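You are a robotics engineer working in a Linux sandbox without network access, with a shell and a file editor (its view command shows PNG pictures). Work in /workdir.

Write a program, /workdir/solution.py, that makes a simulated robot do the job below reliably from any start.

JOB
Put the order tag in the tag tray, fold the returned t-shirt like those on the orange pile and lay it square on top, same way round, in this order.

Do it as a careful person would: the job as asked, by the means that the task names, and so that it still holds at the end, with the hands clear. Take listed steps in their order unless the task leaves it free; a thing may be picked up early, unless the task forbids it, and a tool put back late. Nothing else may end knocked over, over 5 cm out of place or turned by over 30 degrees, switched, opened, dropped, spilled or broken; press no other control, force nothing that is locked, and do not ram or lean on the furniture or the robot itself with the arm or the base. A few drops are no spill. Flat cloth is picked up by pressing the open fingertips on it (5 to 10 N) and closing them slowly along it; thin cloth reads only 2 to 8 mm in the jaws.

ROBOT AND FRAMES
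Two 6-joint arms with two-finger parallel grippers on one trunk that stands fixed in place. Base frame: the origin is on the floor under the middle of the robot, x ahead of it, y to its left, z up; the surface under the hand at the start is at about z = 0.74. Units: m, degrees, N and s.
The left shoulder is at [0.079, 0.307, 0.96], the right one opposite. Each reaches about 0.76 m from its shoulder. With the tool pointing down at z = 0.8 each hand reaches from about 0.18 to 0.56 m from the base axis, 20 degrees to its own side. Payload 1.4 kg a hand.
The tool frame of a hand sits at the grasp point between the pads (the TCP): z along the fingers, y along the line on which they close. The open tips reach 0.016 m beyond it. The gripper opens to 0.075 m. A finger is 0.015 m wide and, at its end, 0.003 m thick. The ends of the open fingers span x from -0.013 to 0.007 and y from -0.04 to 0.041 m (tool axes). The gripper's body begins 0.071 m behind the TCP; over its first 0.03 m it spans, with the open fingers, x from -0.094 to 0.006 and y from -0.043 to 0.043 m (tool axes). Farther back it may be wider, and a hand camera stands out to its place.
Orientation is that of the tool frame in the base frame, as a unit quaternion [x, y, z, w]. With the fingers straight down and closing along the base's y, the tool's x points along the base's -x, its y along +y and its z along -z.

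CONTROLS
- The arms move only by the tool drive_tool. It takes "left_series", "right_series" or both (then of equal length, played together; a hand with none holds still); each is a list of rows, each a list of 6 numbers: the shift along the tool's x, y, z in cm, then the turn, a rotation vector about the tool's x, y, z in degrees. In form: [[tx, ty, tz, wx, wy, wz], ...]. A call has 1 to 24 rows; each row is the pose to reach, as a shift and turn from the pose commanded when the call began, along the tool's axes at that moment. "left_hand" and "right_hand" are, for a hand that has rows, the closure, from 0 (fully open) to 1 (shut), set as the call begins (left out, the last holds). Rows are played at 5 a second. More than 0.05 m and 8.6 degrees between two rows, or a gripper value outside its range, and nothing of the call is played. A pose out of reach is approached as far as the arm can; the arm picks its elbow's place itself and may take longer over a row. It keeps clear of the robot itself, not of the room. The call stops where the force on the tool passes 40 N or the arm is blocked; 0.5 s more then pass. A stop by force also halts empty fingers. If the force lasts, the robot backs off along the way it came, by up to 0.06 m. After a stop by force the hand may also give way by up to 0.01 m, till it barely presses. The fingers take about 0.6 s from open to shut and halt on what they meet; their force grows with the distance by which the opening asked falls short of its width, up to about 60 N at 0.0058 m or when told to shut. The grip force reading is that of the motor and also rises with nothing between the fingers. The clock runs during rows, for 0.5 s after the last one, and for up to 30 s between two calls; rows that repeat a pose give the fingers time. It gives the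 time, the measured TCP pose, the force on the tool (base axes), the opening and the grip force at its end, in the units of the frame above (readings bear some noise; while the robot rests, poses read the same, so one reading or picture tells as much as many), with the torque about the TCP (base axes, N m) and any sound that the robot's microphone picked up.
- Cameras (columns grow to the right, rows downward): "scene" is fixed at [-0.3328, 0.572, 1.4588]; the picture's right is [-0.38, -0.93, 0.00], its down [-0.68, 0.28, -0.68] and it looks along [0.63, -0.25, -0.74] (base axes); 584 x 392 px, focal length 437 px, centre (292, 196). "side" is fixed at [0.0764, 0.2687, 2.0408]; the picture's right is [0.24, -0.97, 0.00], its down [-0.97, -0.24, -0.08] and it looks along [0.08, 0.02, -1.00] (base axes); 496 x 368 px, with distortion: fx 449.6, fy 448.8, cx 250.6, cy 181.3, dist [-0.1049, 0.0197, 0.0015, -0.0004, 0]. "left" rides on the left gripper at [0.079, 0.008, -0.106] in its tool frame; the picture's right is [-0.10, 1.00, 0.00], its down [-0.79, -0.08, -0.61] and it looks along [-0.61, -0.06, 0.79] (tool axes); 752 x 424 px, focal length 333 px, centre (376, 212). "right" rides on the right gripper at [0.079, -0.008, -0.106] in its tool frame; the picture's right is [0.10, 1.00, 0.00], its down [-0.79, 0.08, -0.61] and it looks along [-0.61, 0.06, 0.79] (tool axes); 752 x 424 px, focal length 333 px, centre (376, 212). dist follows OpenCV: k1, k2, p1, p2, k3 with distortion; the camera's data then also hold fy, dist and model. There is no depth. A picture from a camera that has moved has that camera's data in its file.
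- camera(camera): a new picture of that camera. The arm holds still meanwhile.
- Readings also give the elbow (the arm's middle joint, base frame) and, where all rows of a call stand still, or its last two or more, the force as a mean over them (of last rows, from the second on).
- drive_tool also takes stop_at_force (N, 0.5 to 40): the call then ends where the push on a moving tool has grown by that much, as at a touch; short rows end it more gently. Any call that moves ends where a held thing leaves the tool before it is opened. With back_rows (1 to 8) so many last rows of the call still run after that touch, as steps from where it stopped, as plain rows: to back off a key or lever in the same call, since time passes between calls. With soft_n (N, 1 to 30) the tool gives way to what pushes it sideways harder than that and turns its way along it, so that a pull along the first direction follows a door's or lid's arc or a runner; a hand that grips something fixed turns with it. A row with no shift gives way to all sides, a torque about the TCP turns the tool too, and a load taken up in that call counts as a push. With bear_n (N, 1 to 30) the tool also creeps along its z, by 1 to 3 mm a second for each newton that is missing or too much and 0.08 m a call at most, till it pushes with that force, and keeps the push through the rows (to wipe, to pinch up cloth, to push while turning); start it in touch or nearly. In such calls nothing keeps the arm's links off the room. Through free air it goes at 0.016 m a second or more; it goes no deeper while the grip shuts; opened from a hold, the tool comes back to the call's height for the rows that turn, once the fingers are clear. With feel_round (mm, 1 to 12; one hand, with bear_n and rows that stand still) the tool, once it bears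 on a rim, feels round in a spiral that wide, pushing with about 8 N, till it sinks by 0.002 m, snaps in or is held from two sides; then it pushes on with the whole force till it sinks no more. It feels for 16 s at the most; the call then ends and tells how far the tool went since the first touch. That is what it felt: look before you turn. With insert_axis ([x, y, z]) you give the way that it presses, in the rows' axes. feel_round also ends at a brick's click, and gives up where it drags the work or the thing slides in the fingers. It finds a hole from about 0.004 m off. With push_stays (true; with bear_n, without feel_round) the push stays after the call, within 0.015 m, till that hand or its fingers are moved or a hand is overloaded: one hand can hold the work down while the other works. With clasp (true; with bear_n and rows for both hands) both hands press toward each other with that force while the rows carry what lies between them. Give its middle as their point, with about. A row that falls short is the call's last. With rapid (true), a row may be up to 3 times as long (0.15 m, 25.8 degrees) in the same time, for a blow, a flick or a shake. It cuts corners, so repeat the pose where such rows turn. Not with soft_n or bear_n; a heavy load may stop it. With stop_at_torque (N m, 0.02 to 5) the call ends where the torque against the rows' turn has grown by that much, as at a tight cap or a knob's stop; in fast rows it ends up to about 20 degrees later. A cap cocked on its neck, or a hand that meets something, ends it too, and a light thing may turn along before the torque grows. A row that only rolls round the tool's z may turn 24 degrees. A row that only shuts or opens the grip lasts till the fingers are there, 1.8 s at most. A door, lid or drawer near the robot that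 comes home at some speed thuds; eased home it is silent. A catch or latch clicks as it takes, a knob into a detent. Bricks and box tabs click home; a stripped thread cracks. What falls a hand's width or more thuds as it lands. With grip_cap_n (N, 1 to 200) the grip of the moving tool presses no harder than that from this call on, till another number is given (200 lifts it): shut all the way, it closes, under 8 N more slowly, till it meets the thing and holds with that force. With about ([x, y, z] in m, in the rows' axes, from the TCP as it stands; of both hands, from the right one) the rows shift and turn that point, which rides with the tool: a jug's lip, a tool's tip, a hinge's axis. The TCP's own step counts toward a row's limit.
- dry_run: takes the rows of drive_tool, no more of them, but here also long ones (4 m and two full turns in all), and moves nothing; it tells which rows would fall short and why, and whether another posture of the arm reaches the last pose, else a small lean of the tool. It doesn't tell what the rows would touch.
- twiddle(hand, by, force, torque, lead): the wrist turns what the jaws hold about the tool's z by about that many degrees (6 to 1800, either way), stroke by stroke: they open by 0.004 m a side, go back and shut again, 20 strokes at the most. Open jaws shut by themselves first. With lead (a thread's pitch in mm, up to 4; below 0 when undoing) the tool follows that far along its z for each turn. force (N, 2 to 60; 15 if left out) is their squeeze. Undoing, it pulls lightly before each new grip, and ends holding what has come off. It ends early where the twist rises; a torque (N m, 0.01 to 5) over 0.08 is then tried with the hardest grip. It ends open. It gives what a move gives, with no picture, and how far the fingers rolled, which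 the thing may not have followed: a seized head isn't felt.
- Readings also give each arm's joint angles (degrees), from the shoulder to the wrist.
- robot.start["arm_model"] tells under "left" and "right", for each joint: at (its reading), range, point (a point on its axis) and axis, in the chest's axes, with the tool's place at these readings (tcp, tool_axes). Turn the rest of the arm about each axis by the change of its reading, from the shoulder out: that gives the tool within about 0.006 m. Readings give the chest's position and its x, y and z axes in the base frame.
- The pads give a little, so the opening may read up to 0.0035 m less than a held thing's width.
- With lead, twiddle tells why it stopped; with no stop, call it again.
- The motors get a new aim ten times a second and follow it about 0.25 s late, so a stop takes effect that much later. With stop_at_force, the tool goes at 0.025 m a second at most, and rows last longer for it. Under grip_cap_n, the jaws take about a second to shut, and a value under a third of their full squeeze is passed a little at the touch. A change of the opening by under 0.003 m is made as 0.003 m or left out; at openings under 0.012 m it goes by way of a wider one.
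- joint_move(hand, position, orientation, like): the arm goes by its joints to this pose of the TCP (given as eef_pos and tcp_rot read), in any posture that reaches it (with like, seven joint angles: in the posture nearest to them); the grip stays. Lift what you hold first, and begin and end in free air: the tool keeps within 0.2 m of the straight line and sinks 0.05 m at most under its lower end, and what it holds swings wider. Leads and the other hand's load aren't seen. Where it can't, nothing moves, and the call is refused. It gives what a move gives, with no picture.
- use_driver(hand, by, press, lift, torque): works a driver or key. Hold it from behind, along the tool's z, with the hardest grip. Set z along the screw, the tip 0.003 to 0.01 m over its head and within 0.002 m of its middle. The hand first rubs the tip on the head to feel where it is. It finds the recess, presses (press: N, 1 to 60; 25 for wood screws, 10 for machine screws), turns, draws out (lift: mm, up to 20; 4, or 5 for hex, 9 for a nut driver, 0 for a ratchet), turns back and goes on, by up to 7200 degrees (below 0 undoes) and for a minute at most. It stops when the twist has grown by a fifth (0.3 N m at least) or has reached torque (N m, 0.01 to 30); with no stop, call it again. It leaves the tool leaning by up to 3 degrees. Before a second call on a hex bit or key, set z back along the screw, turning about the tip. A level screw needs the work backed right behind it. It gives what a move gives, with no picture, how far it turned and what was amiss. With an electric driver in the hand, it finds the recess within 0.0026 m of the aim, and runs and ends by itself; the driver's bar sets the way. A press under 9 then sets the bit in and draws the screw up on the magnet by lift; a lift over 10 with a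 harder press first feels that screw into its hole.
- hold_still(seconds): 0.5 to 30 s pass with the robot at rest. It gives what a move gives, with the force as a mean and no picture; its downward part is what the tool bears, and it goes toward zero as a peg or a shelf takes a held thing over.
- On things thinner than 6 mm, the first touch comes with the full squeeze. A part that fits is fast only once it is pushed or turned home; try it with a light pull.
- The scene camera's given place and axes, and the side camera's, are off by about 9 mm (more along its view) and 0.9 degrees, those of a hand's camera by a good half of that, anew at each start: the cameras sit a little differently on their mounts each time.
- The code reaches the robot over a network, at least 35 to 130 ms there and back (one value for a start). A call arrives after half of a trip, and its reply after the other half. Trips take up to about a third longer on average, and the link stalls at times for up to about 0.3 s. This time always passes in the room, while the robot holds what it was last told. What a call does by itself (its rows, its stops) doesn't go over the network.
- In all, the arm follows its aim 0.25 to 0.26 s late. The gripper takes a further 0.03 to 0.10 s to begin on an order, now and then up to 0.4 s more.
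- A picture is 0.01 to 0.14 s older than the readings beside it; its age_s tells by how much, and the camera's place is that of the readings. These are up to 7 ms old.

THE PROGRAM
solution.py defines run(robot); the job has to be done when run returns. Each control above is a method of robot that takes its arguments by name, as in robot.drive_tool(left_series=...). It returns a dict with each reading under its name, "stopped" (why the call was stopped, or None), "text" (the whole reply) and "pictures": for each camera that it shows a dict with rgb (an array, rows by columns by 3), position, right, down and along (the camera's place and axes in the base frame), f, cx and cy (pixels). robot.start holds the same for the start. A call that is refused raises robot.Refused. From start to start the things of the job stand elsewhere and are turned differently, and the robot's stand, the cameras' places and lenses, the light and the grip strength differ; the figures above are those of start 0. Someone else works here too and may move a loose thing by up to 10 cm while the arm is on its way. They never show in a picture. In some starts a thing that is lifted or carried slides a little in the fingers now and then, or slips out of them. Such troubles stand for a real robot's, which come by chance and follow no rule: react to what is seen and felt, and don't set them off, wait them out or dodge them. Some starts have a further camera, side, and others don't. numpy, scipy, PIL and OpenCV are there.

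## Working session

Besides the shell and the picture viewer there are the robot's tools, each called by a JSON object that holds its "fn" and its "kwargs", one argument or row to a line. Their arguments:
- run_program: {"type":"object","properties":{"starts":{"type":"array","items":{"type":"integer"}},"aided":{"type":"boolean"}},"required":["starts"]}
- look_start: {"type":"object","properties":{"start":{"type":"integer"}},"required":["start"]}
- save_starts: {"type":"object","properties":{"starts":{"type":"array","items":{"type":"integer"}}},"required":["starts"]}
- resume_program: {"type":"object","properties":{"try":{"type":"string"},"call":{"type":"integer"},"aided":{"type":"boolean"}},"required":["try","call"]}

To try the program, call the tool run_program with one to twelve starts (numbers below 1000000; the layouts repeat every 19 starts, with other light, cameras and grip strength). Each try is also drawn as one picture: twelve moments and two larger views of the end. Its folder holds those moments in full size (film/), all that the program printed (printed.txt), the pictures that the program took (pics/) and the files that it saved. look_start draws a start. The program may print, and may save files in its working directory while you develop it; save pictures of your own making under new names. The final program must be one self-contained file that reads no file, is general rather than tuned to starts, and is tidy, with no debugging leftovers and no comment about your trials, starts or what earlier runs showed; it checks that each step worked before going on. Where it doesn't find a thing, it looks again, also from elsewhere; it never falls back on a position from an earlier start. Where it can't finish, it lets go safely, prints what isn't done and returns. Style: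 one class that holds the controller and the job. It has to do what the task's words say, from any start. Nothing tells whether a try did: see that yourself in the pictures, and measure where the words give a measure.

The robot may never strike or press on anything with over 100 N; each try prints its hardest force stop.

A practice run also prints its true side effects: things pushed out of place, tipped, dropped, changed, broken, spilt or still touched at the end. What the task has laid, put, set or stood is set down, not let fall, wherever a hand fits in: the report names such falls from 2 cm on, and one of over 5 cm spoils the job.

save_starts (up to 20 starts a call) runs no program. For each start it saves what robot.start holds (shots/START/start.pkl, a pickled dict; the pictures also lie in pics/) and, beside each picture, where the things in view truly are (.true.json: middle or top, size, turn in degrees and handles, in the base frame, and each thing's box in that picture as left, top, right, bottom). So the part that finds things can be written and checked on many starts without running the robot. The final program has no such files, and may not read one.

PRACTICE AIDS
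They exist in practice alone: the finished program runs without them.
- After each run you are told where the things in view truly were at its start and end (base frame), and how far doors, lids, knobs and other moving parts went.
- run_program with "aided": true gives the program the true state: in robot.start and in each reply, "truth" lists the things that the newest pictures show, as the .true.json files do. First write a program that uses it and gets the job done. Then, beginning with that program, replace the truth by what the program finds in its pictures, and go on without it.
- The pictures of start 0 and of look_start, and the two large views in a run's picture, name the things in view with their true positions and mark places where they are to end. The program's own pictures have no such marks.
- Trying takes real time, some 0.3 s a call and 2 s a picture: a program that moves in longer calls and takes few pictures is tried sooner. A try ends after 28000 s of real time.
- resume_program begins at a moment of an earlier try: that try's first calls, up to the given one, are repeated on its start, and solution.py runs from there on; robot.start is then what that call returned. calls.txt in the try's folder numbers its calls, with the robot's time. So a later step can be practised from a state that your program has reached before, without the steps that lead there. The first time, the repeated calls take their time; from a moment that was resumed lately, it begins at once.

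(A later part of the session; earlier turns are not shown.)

```bash
cd /workdir; cat src/f_pile.py; cat src/g_job.py src/i_run.py
```

```text
    # ---------------------------------------------------------- sliding the pile

    def view_pile(self, hands, spread=1):
        pile = self.places['pile']
        return [self.peek(hand, self.lookout(hand, pile, swing * spread, 0.14, 0.32, -2 * swing))
                for hand in hands or [self.nearer_hand(pile)] for swing in (-10, 10)]

    def table_within(self, views, place):
        """How much table the pictures show where the pile would hide it at a place."""
        spots = self.to_base(place, self.grid((-0.1, -0.085), (0.101, 0.086), 0.005))
        return np.mean([self.sample(view, view['labels'], spots, height) == TABLE
                        for view in views for height in (0.012, SIZES['pile'][2])])

    def track_pile(self, hands=None):
        """Find the pile again by the print on its top, near where it is thought to be, or else by a search."""
        guess = self.places['pile']
        for attempt in range(1, 4):
            views = self.view_pile(hands, attempt)
            sun = self.read_print(views, self.place_in(guess, self.sun), self.sizes['pile'][2])
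            if sun is not None:
                turns = self.wrap(sun[2] - self.sun[2] + 360 / SUN_RAYS * np.arange(-2, 3))
                self.places['pile'] = min(
                    (np.r_[self.to_base((*sun[:2], turn), -self.sun[:2]), turn] for turn in turns),
                    key=lambda place: self.table_within(views, place) + 0.15 * self.miss(place, guess))
                return
        self.look_for('pile')

    @staticmethod
    def spots_of(places, local):
        """Points given in the frames of many places, in the base frame."""
        turn, local = np.exp(1j * np.radians(places[..., 2])), np.asarray(local)
        spots = places[..., 0] + 1j * places[..., 1] + turn * (local[..., 0] + 1j * local[..., 1])
        return np.stack([spots.real, spots.imag], axis=-1)

    def cramping(self, places, boxes):
        """By how much the pile, at these places, comes too near to boxes, to the table's edge or to the end of reach."""
        spots = self.spots_of(places[..., None, :], PILE_RIM)
        room = np.minimum.reduce([self.outside(box, spots) for box in boxes]).min(axis=-1)
        radius = np.minimum(*(self.radius(hand, places) for hand in HANDS))
        return np.maximum([0.025 - room, 0.07 + self.outside(self.table, places), 0.3 * (radius - 0.61)], 0).sum(axis=0)

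    def way_round(self, goal, boxes):
        """The place by way of which the pile slides to a goal, clear of boxes and within reach."""
        start = self.places['pile']
        spots = np.vstack([goal[:2], self.grid((0.1, -0.7), (0.75, 0.5), 0.02).reshape(-1, 2)])
        vias = np.c_[spots, np.full(len(spots), start[2] + self.wrap(goal[2] - start[2]))]
        cramped = self.cramping(np.vstack([np.linspace(start, vias, 12), np.linspace(vias, vias[0], 12)]), boxes)
        first, second = (np.linalg.norm(spots - end[:2], axis=1) for end in (start, goal))
        radius = np.minimum(*(self.radius(hand, spots) for hand in HANDS))
        cost = (first + second + 10 * cramped.max(axis=0) + 10 * np.maximum(np.abs(radius - 0.42) - 0.17, 0)
                + 10 * np.maximum(0.12 - self.outside(MOUNTING_PLATE, spots), 0) + (first < 0.06))
        cost[1:] += 0.12
        cost[0] -= first[0] < 0.06
        return vias[cost.argmin()]

    def plan_slide(self, goal, most_tilt):
        """A hand and its poses, with the open fingertips on one spot of the pile all the way to a goal; or None."""
        start = self.places['pile']
        places = np.linspace(start, goal, 5)
        hand = min(HANDS, key=lambda hand: self.radius(hand, places).max())
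        outward, turns = self.azimuth(hand, places[self.radius(hand, places).argmax()]), places[:, 2] - places[2, 2]
        lead, options = 0.03 * self.direction(self.bearing(goal - start)), []
        for local, swing in itertools.product(self.grid((-0.07, -0.06), (0.071, 0.061), 0.01).reshape(-1, 2), range(-30, 31, 15)):
            spots, headings = self.spots_of(places, local), outward + swing + turns
            # The pull shifts the press ahead; too near the pile's edge, or the table's, that tips the shirts.
            margin = min(-self.outside((*place, *SIZES['pile'][:2]), spot + side * self.direction(heading + 90) + ahead)
                         for place, spot, heading in zip(places[::4], spots[::4], headings[::4])
                         for side in (-SLIDE_OPENING / 2, SLIDE_OPENING / 2) for ahead in (0, lead))
            # A pull beside the middle turns the pile one way; to turn it the other way as well would shear it.
            lever = (spots[0] - start[:2]) @ self.direction(self.bearing(goal - start) - 90)
            if margin > 0.028 and self.room(spots, ()).min() > 0.105 and lever * (goal[2] - start[2]) > -1.0:
                stretch = max(self.radius(hand, spots).max() - 0.48, 0)
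                options.append((stretch - 1.5 * min(margin, 0.045) + 0.1 * np.linalg.norm(local) + 1e-4 * abs(swing), spots, headings))
        for _, spots, headings in sorted(options, key=lambda option: option[0])[:25]:
            poses = [self.level_stance(hand, self.point(spot, SIZES['pile'][2] + 0.006), [heading], most_tilt)
                     for spot, heading in zip(spots, headings)]
            if all(poses) and self.within_joints(hand, poses[-1][0] + np.r_[1.8 * lead, -0.02], poses[-1][1]):
                return hand, [(self.point(spot, SIZES['pile'][2]) - FINGER_TIP * axes[:, 2], axes)
                              for spot, (_, axes) in zip(spots, poses)]
        return None

    def plan_drag(self, goal, boxes):
        """The hand and poses that drag the pile as far towards a goal as it safely goes; or None."""
        start = self.places['pile']
        leg = self.way_round(goal, boxes) - start
        return next(filter(None, (
            self.plan_slide(start + share * leg * [1, 1, turned], most_tilt)
            for most_tilt, share, turned in itertools.product((22, 30), (1, 0.85, 0.7, 0.55, 0.4, 0.25), (1, 0.4))
            if share * np.linalg.norm(leg[:2]) > 0.06)), None)

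    def bear_down(self, hand, shift, axes):
        """Shift a pressing hand's aim, deeper or less deep as its force asks for; whether it followed."""
        deeper = np.clip((SLIDE_PRESS - self.reading[hand + '_wrist_force'][2]) / 1500, -0.005, 0.006)
        return self.move({hand: [(self.aimed(hand)[0] + np.r_[shift, -deeper], axes)]}, 0.06, lag=0.08)

    def drag_pile(self, hand, way):
        """Press on the pile so firmly that it slides as one, and lead it along a way."""
        position, axes = way[0]
        self.travel(hand, self.shifted(hand, (position + 0.035 * UP, axes), (0, 0)), 0.16, SLIDE_OPENING)
        self.holding[hand] = True
        self.move({hand: [self.correct(hand, (position + 0.004 * UP, axes))]}, 0.06)
        for _ in range(12):
            if self.reading[hand + '_wrist_force'][2] > SLIDE_PRESS - 2:
                break
            self.bear_down(hand, (0, 0), axes)
        run = (way[-1][0] - position)[:2]
        # The loaded arm gives, so the fingertips stay a little behind their reading.
        goal = self.actual(hand)[0][:2] + run * (1 + 0.012 / np.linalg.norm(run))
        for _ in range(50):
            left = goal - self.actual(hand)[0][:2]
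            distance = np.linalg.norm(left)
            step = min(distance, 0.02)
            share = np.clip(1 - (distance - step) / np.linalg.norm(run), 0, 0.999) * (len(way) - 1)
            axes = self.between(way[int(share)], way[int(share) + 1], share % 1)[1]
            if (distance < 0.005 or not self.bear_down(hand, left * step / distance, axes)
                    or self.reading[hand + '_wrist_force'][2] < 0.45 * SLIDE_PRESS):
                break
        # The sideways pull is let off first, or the top shirt would slip as the press eases.
        position, axes = self.actual(hand)[0], self.aimed(hand)[1]
        self.move({hand: [(np.r_[position[:2], self.aimed(hand)[0][2]], axes)]}, 0.06, lag=0.08)
        self.holding[hand] = False
        self.move({hand: [self.shifted(hand, (position + rise * UP, axes), (0, 0)) for rise in (0.005, 0.08)]}, 0.1)
        self.places['pile'] = self.places['pile'] + np.r_[run - (goal - position[:2]), self.wrap(
            self.bearing(axes[:, 1]) - self.bearing(way[0][1][:, 1]))]

    def push_attitudes(self):
        """Tool axes, best first, in which only the shut fingertips lead along x, each with the TCP's offset."""
        options, normals = [], np.r_[self.direction(np.array([-10, 10])), np.zeros((1, 2))]
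        for lean, towards, roll in itertools.product(range(6, 55, 6), range(-80, 81, 20), range(0, 360, 15)):
            axes = self.turn(2, towards) @ self.turn(1, -lean) @ self.turn(2, roll) @ TOOL_DOWN
            end, body = FINGER_END @ axes.T, FINGER_BODY @ axes.T
            lead, floor = end[end[:, 0].argmax()], end[:, 2].min()
            gap = ((lead - body) @ normals).min()
            if gap > 0.002 and lead[2] - floor < 0.01 and body[:, 2].min() - floor > 0.004:
                options.append((min(gap, 0.02) - 0.5 * (lead[2] - floor) - 1e-4 * lean, axes,
                                np.array([-lead[0], -lead[1], 0.007 - floor])))
        return [option[1:] for option in sorted(options, key=lambda option: -option[0])]

    def push_poses(self, spots, normal, check):
        """Poses, all in one attitude, with the fingertips leading along a normal at the spots; or None."""
        turn = self.turn(2, normal)
        for axes, offset in self.push_attitudes:
            poses = [(self.point(spot, 0) + turn @ offset, turn @ axes) for spot in spots]
            if check(*poses):
                return poses
        return None

    def push_reach(self):
        """How far from its shoulder a hand can push, for normals every ten degrees off the arm's direction."""
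        reach = np.zeros(37)
        for index in range(19):
            for radius in np.arange(0.7, 0.2, -0.015):
                if self.push_poses([BASE['left'][:2] + (radius, 0)], 10 * index,
                                   lambda pose: self.within_joints('left', *pose)):
                    reach[index] = reach[36 - index] = radius
                    break
        return reach

    def push_moves(self):
        """Pushes in the pile's frame, as rows: contact, normal, the fingertips' stroke, and the pile's shift and turn."""
        rows = []
        for normal, offset, slant, length in itertools.product(
                (0, 90, 180, 270), (-0.07, -0.045, -0.02, 0.0, 0.02, 0.045, 0.07), (-15, 0), (0.02, 0.045, 0.08)):
            depth, span = PILE_FOOT / 2 if normal % 180 == 0 else PILE_FOOT[::-1] / 2
            start = np.array([-depth, offset * span / 0.1])
            stroke, place, contact = length * self.direction(slant * np.sign(offset)), np.zeros(3), start.copy()
            for _ in range(8):
                # Quasi-static pushing: the force keeps within the friction cone, and the tip slides if it has to.
                step, lever = self.to_local((0, 0, place[2]), stroke / 8), np.array([-contact[1], contact[0]])
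                mobility = np.eye(2) + np.outer(lever, lever) / PILE_GYRATION ** 2
                force = np.linalg.solve(mobility, step)
                force = np.array([1.0, np.clip(force[1] / force[0], -PUSH_FRICTION, PUSH_FRICTION)])
                force *= step[0] / (mobility @ force)[0]
                contact[1] += step[1] - (mobility @ force)[1]
                place = np.r_[self.to_base(place, force), place[2] + np.degrees(lever @ force / PILE_GYRATION ** 2)]
            if (offset or not slant) and abs(place[2]) < 26 and abs(contact[1]) < span - 0.012:
                frame = (0, 0, normal)
                rows.append([*self.to_base(frame, start), normal + place[2] / 2, *self.to_base(frame, stroke),
                             *self.to_base(frame, place[:2]), place[2]])
        return np.array(rows)

    def push_margin(self, hand, places, move):
        """How far within a hand's reach a push is, at these places of the pile."""
        margins = []
        for share in (-0.2, 1.0):
            spots = self.spots_of(places, move[:2] + share * move[3:5])
            away = spots - BASE[hand][:2]
            off = (places[..., 2] + move[2] - np.degrees(np.arctan2(away[..., 1], away[..., 0]))) % 360
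            margins += [np.interp(off, np.arange(0, 361, 10), self.push_reach) - 0.015 - self.radius(hand, spots),
                        self.radius(hand, spots) - 0.22, self.outside(MOUNTING_PLATE, spots) - 0.09]
        return np.minimum.reduce(margins)

    def push_price(self, places, move, boxes):
        """What a push costs at these places of the pile; without end where the hands lack reach or room for it."""
        behind = [self.spots_of(places, move[:2] - back * self.direction(move[2])) for back in (0.025, 0.06, 0.09)]
        margin = np.minimum.reduce([np.maximum(*(self.push_margin(hand, places, move) for hand in HANDS)),
                                    -self.outside(self.table, behind[0]) - 0.012, self.outside(self.wall(), behind[2]) - 0.085,
                                    *(self.outside(box, spots) - 0.025 for box in boxes for spots in behind[:2])])
        return np.where(margin > 0, PUSH_COST + 2 * np.maximum(0.025 - margin, 0), np.inf)

    def pushed(self, places, move):
        return np.concatenate([self.spots_of(places, move[5:7]), places[..., 2:] + move[7]], axis=-1)

    def miss(self, places, goal):
        """How far the pile is from a goal at these places, its turn included."""
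        return np.linalg.norm(places[..., :2] - goal[:2], axis=-1) + 0.0012 * np.abs(self.wrap(places[..., 2] - goal[2]))

    def push_outlook(self, goal, boxes):
        """A function that tells for places of the pile how far from a goal it will end, the pushes' cost included."""
        start, step = self.places['pile'], np.array([0.015, 0.015, 7.5])
        ends = np.array([start, [*goal[:2], start[2] + self.wrap(goal[2] - start[2])]])
        low, high = ends[1] - step * np.ceil((ends[1] - ends.min(axis=0)) / step + (12, 12, 8)), ends.max(axis=0) + step * (12, 12, 8)
        places = np.stack(np.meshgrid(*map(np.arange, low, high, step), indexing='ij'), axis=-1)
        cramped = 4 * np.maximum(self.cramping(places, boxes) - self.cramping(ends, boxes).max(), 0)
        outlook, free = self.miss(places, goal) + cramped, cramped < 0.1

        def look_up(places):
            cells = np.c_[places[:, :2], start[2] + self.wrap(places[:, 2] - start[2])] - low
            return ndimage.map_coordinates(outlook, (cells / step).T, order=1, cval=1.0)
        pushes = []
        for move in self.push_moves:
            price = self.push_price(places[free], move, boxes) + cramped[free]
            cells = tuple(index[price < np.inf] for index in np.nonzero(free))
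            pushes.append((cells, price[price < np.inf], ((self.pushed(places[cells], move) - low) / step).T))
< truncated lines 229-235 >
..."The pushes that are better than leaving the pile where it is, best first, with what they come to."""
        place = self.places['pile'][None]
        totals = [self.push_price(place, move, boxes)[0] + outlook(self.pushed(place, move))[0] for move in self.push_moves]
        return [(totals[index], self.push_moves[index]) for index in np.argsort(totals) if totals[index] < self.miss(place[0], goal)]

    def feel_table(self, hand, pose):
        """Touch the table at a pose; how far above it the fingertips then seem to be."""
        self.touch_down({hand: pose}, 6)
        position, axes = self.actual(hand)
        return np.clip((position + FINGER_END @ axes.T)[:, 2].min() - TABLE_Z, -0.01, 0.012)

    def push_pile(self, move):
        """Make a push with the shut fingertips against the lowest shirt; False if no hand can."""
        place = self.places['pile']
        contact, normal = self.to_base(place, move[:2]), place[2] + move[2]
        stroke, back = self.to_base((0, 0, place[2]), move[3:5]), -0.03 * self.direction(normal)
        side = round(move[2] / 90) % 4
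        slack = self.push_slack.get(side, 0.008)
        touch = contact + slack * self.direction(normal)
        for hand in sorted(HANDS, key=lambda hand: -self.push_margin(hand, place, move)):
            poses = self.push_poses([contact + back, touch, touch + stroke], normal, lambda first, second, last: (
                self.reaches(hand, *first) and self.reaches(hand, *second) and self.reaches(hand, *last, ['tray'])))
            above = poses and self.lean(hand, poses[0][0] + 0.09 * UP, poses[0][1])
            if not above:
                continue
            self.travel(hand, above, 0.15, 0.0)
            floor = self.feel_table(hand, (poses[0][0] - 0.003 * UP, poses[0][1]))
            first, second, last = ((position + floor * UP, axes) for position, axes in poses)
            pushed = self.move({hand: [(first[0] + 0.015 * UP, first[1]), self.between(first, second, 0.5), second, last]}, 0.07)
            position, axes = self.aimed(hand)
            share = np.clip((position - second[0])[:2] @ stroke / (stroke @ stroke), 0, 1)
            expected = self.places['pile'] = place + share * (self.pushed(place, move) - place)
            self.move({hand: [(position + np.r_[back, 0.01], axes), self.leaned(hand, position + np.r_[back, 0.1], axes)]}, 0.15)
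            self.track_pile()
            lost = (expected - self.places['pile'])[:2] @ self.direction(normal)
            self.push_slack[side] = np.clip(slack + 0.6 * lost * pushed, 0.0, 0.03)
            return True
        return False

    def slide_pile(self, goal, boxes=(), tolerance=0.02):
        """Bring the pile to a place, round boxes, looking after each move; whether it is there."""
        boxes = [*boxes, self.box_of('tray'), (*MOUNTING_PLATE[:3], *np.subtract(MOUNTING_PLATE[3:5], 0.04))]
        drags = 0 if self.sizes['pile'] == LOADED_PILE else MOST_DRAGS  # a press would spoil the t-shirt on top
        outlook, prospects, futile, stuck = None, [], set(), False
        for _ in range(MOST_PUSHES):
            place = self.places['pile']
            miss = self.miss(place, goal)
            if miss < tolerance + 0.01 * stuck:
                break
            far = np.linalg.norm(place[:2] - goal[:2]) > 0.12
            drag = drags and (far or stuck and miss > 0.045) and self.plan_drag(goal, boxes)
            if drag:
                self.drag_pile(*drag)
                self.track_pile()
                drags, outlook, prospects, stuck = drags - 1, None, [], False
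                continue
            outlook = outlook or self.push_outlook(goal, boxes)
            for prospect, move in self.plan_pushes(goal, boxes, outlook)[:30]:
                if tuple(move[:2]) not in futile and self.push_pile(move):
                    prospects.append(prospect)
                    futile = futile | {tuple(move[:2])} if self.miss(self.places['pile'], place) < 0.004 else set()
                    stuck = min(prospects[-3:]) > min(prospects[:-3], default=np.inf) - 0.004
                    break
            else:
                if stuck:
                    break
                stuck = True
        return self.miss(self.places['pile'], goal) < tolerance + 0.02

    # -------------------------------------------------------------------- piling

    def plan_carry(self, shirt, packet):
        """Waypoints that take the folded t-shirt by the corners of its fold and draw it up on the pile; or None."""
        pile, top = self.places['pile'], SIZES['pile'][2]
        spots = self.corner_spots(shirt, (*packet[:2], packet[2] + 180), 0.005, 0.016)
        width = np.linalg.norm(spots['left'] - spots['right']) + 0.004
        way = [(0, 0), (0, 0.03), (0.08, 0.1), (0.25, 0.15), (0.55, 0.15), (0.78, 0.115), (0.92, top + 0.03), (1, top + 0.018)]
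        tips = {hand: [self.point(spots[hand] + share * (self.to_base(pile, (-0.086, side * width)) - spots[hand]), height)
                       for share, height in way] for hand, side in zip(HANDS, (0.5, -0.5))}
        turns = [self.turn(2, min(1, 1.5 * share) * self.wrap(pile[2] - packet[2])) for share, _ in way]
        return self.plan_hold(tips, turns, packet[2] + 90)

    def carry_to_pile(self, shirt, packet):
        """Lay the folded t-shirt on the pile; False if the fingers got no hold of it."""
        ways = self.plan_carry(shirt, packet)
        if ways is None:
            raise RuntimeError('the folded t-shirt is out of reach')
        shifts = self.pinch({hand: way[0] for hand, way in ways.items()}, shirt, 0.05)
        if shifts:
            self.sizes['pile'] = LOADED_PILE
            if not self.move({hand: [self.shifted(hand, pose, (shifts[hand] - shifts[self.other(hand)]) / 2)
                                     for pose in way[1:]] for hand, way in ways.items()}, 0.1):
                raise RuntimeError('the t-shirt has slipped on its way to the pile')
        self.let_go(HANDS, opening=0.035)
        return bool(shifts)

    def inspect_pile(self):
        """Note the t-shirt's print on the pile, to track the pile by; whether the t-shirt lies square."""
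        pile, views = self.places['pile'], self.view_pile(HANDS)
        sun = self.read_print(views, self.place_in(pile, PILE_SUN), LOADED_PILE[2])
        if sun is None:
            return False
        self.sun = np.r_[self.to_local(pile, sun), self.wrap(sun[2] - pile[2])]
        local = self.grid((-0.17, -0.15), (0.17, 0.15), CELL)
        seen = np.array([self.sample(view, view['labels'], self.to_base(pile, local), LOADED_PILE[2]) for view in views])
        cloth = local[((seen == CLOTH).sum(axis=0) > 2) & ~(seen == TABLE).any(axis=0)]
        overhang = (self.outside((0, 0, 0, *PILE_FOOT), cloth) > 0.018 + self.leniency).sum() * CELL ** 2
        return (np.abs(self.sun - PILE_SUN) < (0.028 + self.leniency, 0.026 + self.leniency, 13)).all() and overhang < 3e-4

    def take_off_pile(self):
        """Lift a t-shirt that lies badly on the pile off it again."""
        for spot in self.to_base(self.places['pile'], [(-0.02, 0.0), (0.06, 0.0), (0.0, 0.05), (0.0, -0.05)]):
            hand = self.nearer_hand(spot)
            pose = self.level_stance(hand, self.point(spot, LOADED_PILE[2] + FINGER_TIP),
                                     self.azimuth(hand, spot) + np.array([0, -30, 30]))
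            if pose:
                self.travel(hand, self.lean(hand, pose[0] + 0.04 * UP, pose[1]), 0.17, 0.05)
                self.close_on_cloth({hand: pose}, 7)
                if self.has_cloth(hand):
                    self.trail(hand, [(spot, 0.2), (spot, 0.48)])
                    break
                self.let_go([hand])
        self.sizes['pile'], self.sun = SIZES['pile'], np.array(PILE_SUN)

    # --------------------------------------------------------------- making room

    def plan_tray_slide(self, goal):
        """A hand and its poses astride one wall of the tray, where that is and at a goal; or None."""
        options = []
        for hand, side, along, tilt in itertools.product(HANDS, range(0, 360, 90), (90, -90), range(-24, 33, 8)):
            wall = self.direction(side) * (np.array(SIZES['tray'][:2]) / 2 - 0.002)
            poses = [(self.point(self.to_base(place, wall), 0.034), self.attitude(place[2] + side + along, tilt))
                     for place in (self.places['tray'], goal)]
            if all(self.reaches(hand, position + rise * UP, axes) for position, axes in poses for rise in (0, 0.04)):
                options.append((abs(tilt) + 2000 * max(0, 0.035 - self.clearance(poses[0][0], ['tag']))
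                                + 0.1 * abs(self.joints_for(hand, *poses[0])[5]), hand, poses))
        return min(options, key=lambda option: option[0])[1:] if options else None

    def slide_tray(self, goal):
        """Take the tray by a wall and slide it to a place; whether it is now there."""
        for _ in range(6):
            self.relocate(self.look_for('tray'), 'tag')
            tray = self.places['tray']
            turn = self.wrap(goal[2] - tray[2], 90)
            if np.linalg.norm(goal[:2] - tray[:2]) < 0.018 and abs(turn) < 10:
                return True
            plan = self.plan_tray_slide(np.r_[goal[:2], tray[2] + turn])
            if plan is None:
                break
            hand, (first, last) = plan
            self.travel(hand, (first[0] + 0.04 * UP, first[1]), 0.1, 0.04)
            if self.locate([self.shoot(hand)], 'tray') and np.linalg.norm(self.places['tray'][:2] - tray[:2]) > 0.015:
                continue
            self.holding[hand] = True
            if self.move({hand: [self.correct(hand, first)]}, 0.08):
                self.set_jaws([hand], 0.0, grip_cap_n=25)
                self.move({hand: [self.correct(hand, last)]}, 0.08)
                self.places['tray'] = tray + np.r_[(self.actual(hand)[0] - first[0])[:2], turn]
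            self.let_go([hand], opening=0.03)
        return False

    def parking_place(self, thing, end):
        """The place within a hand's reach where a thing is most out of the way of a lay with this end."""
        place, home, size = self.places[thing], self.homes.get(thing, self.places[thing]), self.sizes[thing][0] / 2
        spots = np.vstack([place[:2], self.grid((-0.1, -0.9), (0.8, 0.9), 0.02).reshape(-1, 2)])
        lay = (*self.to_base(end, (-0.17, 0)), end[2], 0.53, 0.5)
        radius = np.minimum.reduce([self.radius(hand, spots) for hand in (HANDS if thing == 'pile' else [self.nearer_hand(place)])])
        fits = np.minimum.reduce([self.room(spots, ()) - size - 0.012, 0.55 - radius, radius - 0.25,
                                  self.clearance(spots, {'tray', 'pile'} - {thing}) - size - 0.1,
                                  self.outside(MOUNTING_PLATE, spots) - size - 0.05]) > 0
        score = np.minimum(self.outside(lay, spots) - size, 0.1) - 0.15 * np.linalg.norm(spots - home[:2], axis=1)
        score[1:] -= 0.02 + ~fits[1:]
        return np.r_[spots[score.argmax()], place[2]]

    def make_room(self):
        """Move the tray, and the pile if need be, away from where both hands work best."""
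        self.look_for('tray')
        self.track_pile()
        (beside, end), (without, free_end) = self.plan_final_lay(['pile']), self.plan_final_lay([])
        crowded = without > beside + 0.02
        goal = self.parking_place('tray', free_end if crowded else end)
        if (goal != self.places['tray']).any():
            self.homes.setdefault('tray', self.places['tray'])
            self.slide_tray(goal)
        if crowded:
            self.homes.setdefault('pile', self.places['pile'])
            heap = self.watch(self.hanging_place())
            self.slide_pile(self.parking_place('pile', free_end),
                            [(*heap['middle'], 0.0, *3 * heap['points'].std(axis=0))], 0.04)

    # ------------------------------------------------------------------- the job

    def pile_up(self, shirt, packet):
        """Slide the pile before the folded t-shirt and draw that up on it."""
        self.track_pile()
        self.homes.setdefault('pile', self.places['pile'])
        for _ in range(3):
            before = self.place_in(packet, (-packet[3] / 2 - PILE_FOOT[0] / 2 - 0.035, 0, 0))
            if not self.slide_pile(before, [packet]):
                raise RuntimeError('the pile does not come within reach of both hands')
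            self.track_pile(HANDS)
            if self.carry_to_pile(shirt, packet):
                if self.inspect_pile():
                    return
                break
            shirt = self.watch(packet[:2], 0.012)
            packet = self.fit_box(shirt, packet, PACKET)
            if not self.is_neat(shirt, packet):
                break
        raise RuntimeError('the t-shirt does not lie square on the pile')

    def fold_and_pile(self):
        """Spread, fold and pile the t-shirt, from wherever it lies."""
        self.leniency = next(self.leniencies)
        if self.sizes['pile'] == LOADED_PILE:
            self.take_off_pile()
        self.make_room()
        self.pile_up(*self.fold(*self.spread(self.watch(self.hanging_place()))))

    def put_pile_back(self):
        if 'pile' in self.homes:
            self.track_pile()
            if not self.slide_pile(self.homes['pile']):
                raise RuntimeError('the pile is not back in its place')

    def put_tray_back(self):
        if 'tray' in self.homes and not self.slide_tray(self.homes['tray']):
            raise RuntimeError('the tray is not back in its place')
        if 'tray' in self.homes and self.outside(self.box_of('tray'), self.places['tag']) > 0:
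            self.put_tag_in_tray()

    def persist(self, step, tries):
        """Do a step; where it fails, let go, draw back and begin it anew. Whether it was done."""
        trouble = None
        for attempt in range(tries + 1):
            try:
                if trouble:
                    self.command = {hand: self.read_pose(hand) for hand in HANDS}
                    self.set_down()
                    self.rest()
                if attempt < tries:
                    step()
                    return True
            except (RuntimeError, self.robot.Refused) as error:
                trouble = error
        print(f'Not done: {step.__name__.replace("_", " ")} ({trouble}).')
        return False

    def work(self):
        """Do the job's steps in their order, put back what was moved aside, and draw the hands clear."""
        steps = [self.survey, self.put_tag_in_tray, self.fold_and_pile]
        while steps and self.persist(steps[0], MOST_TRIES):
            steps.pop(0)
        for step in steps[1:]:
            print(f'Not begun: {step.__name__.replace("_", " ")}.')
        for step in (self.put_pile_back, self.put_tray_back, self.rest):
            self.persist(step, 2)


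def run(robot):
    ShirtFolder(robot).work()
```

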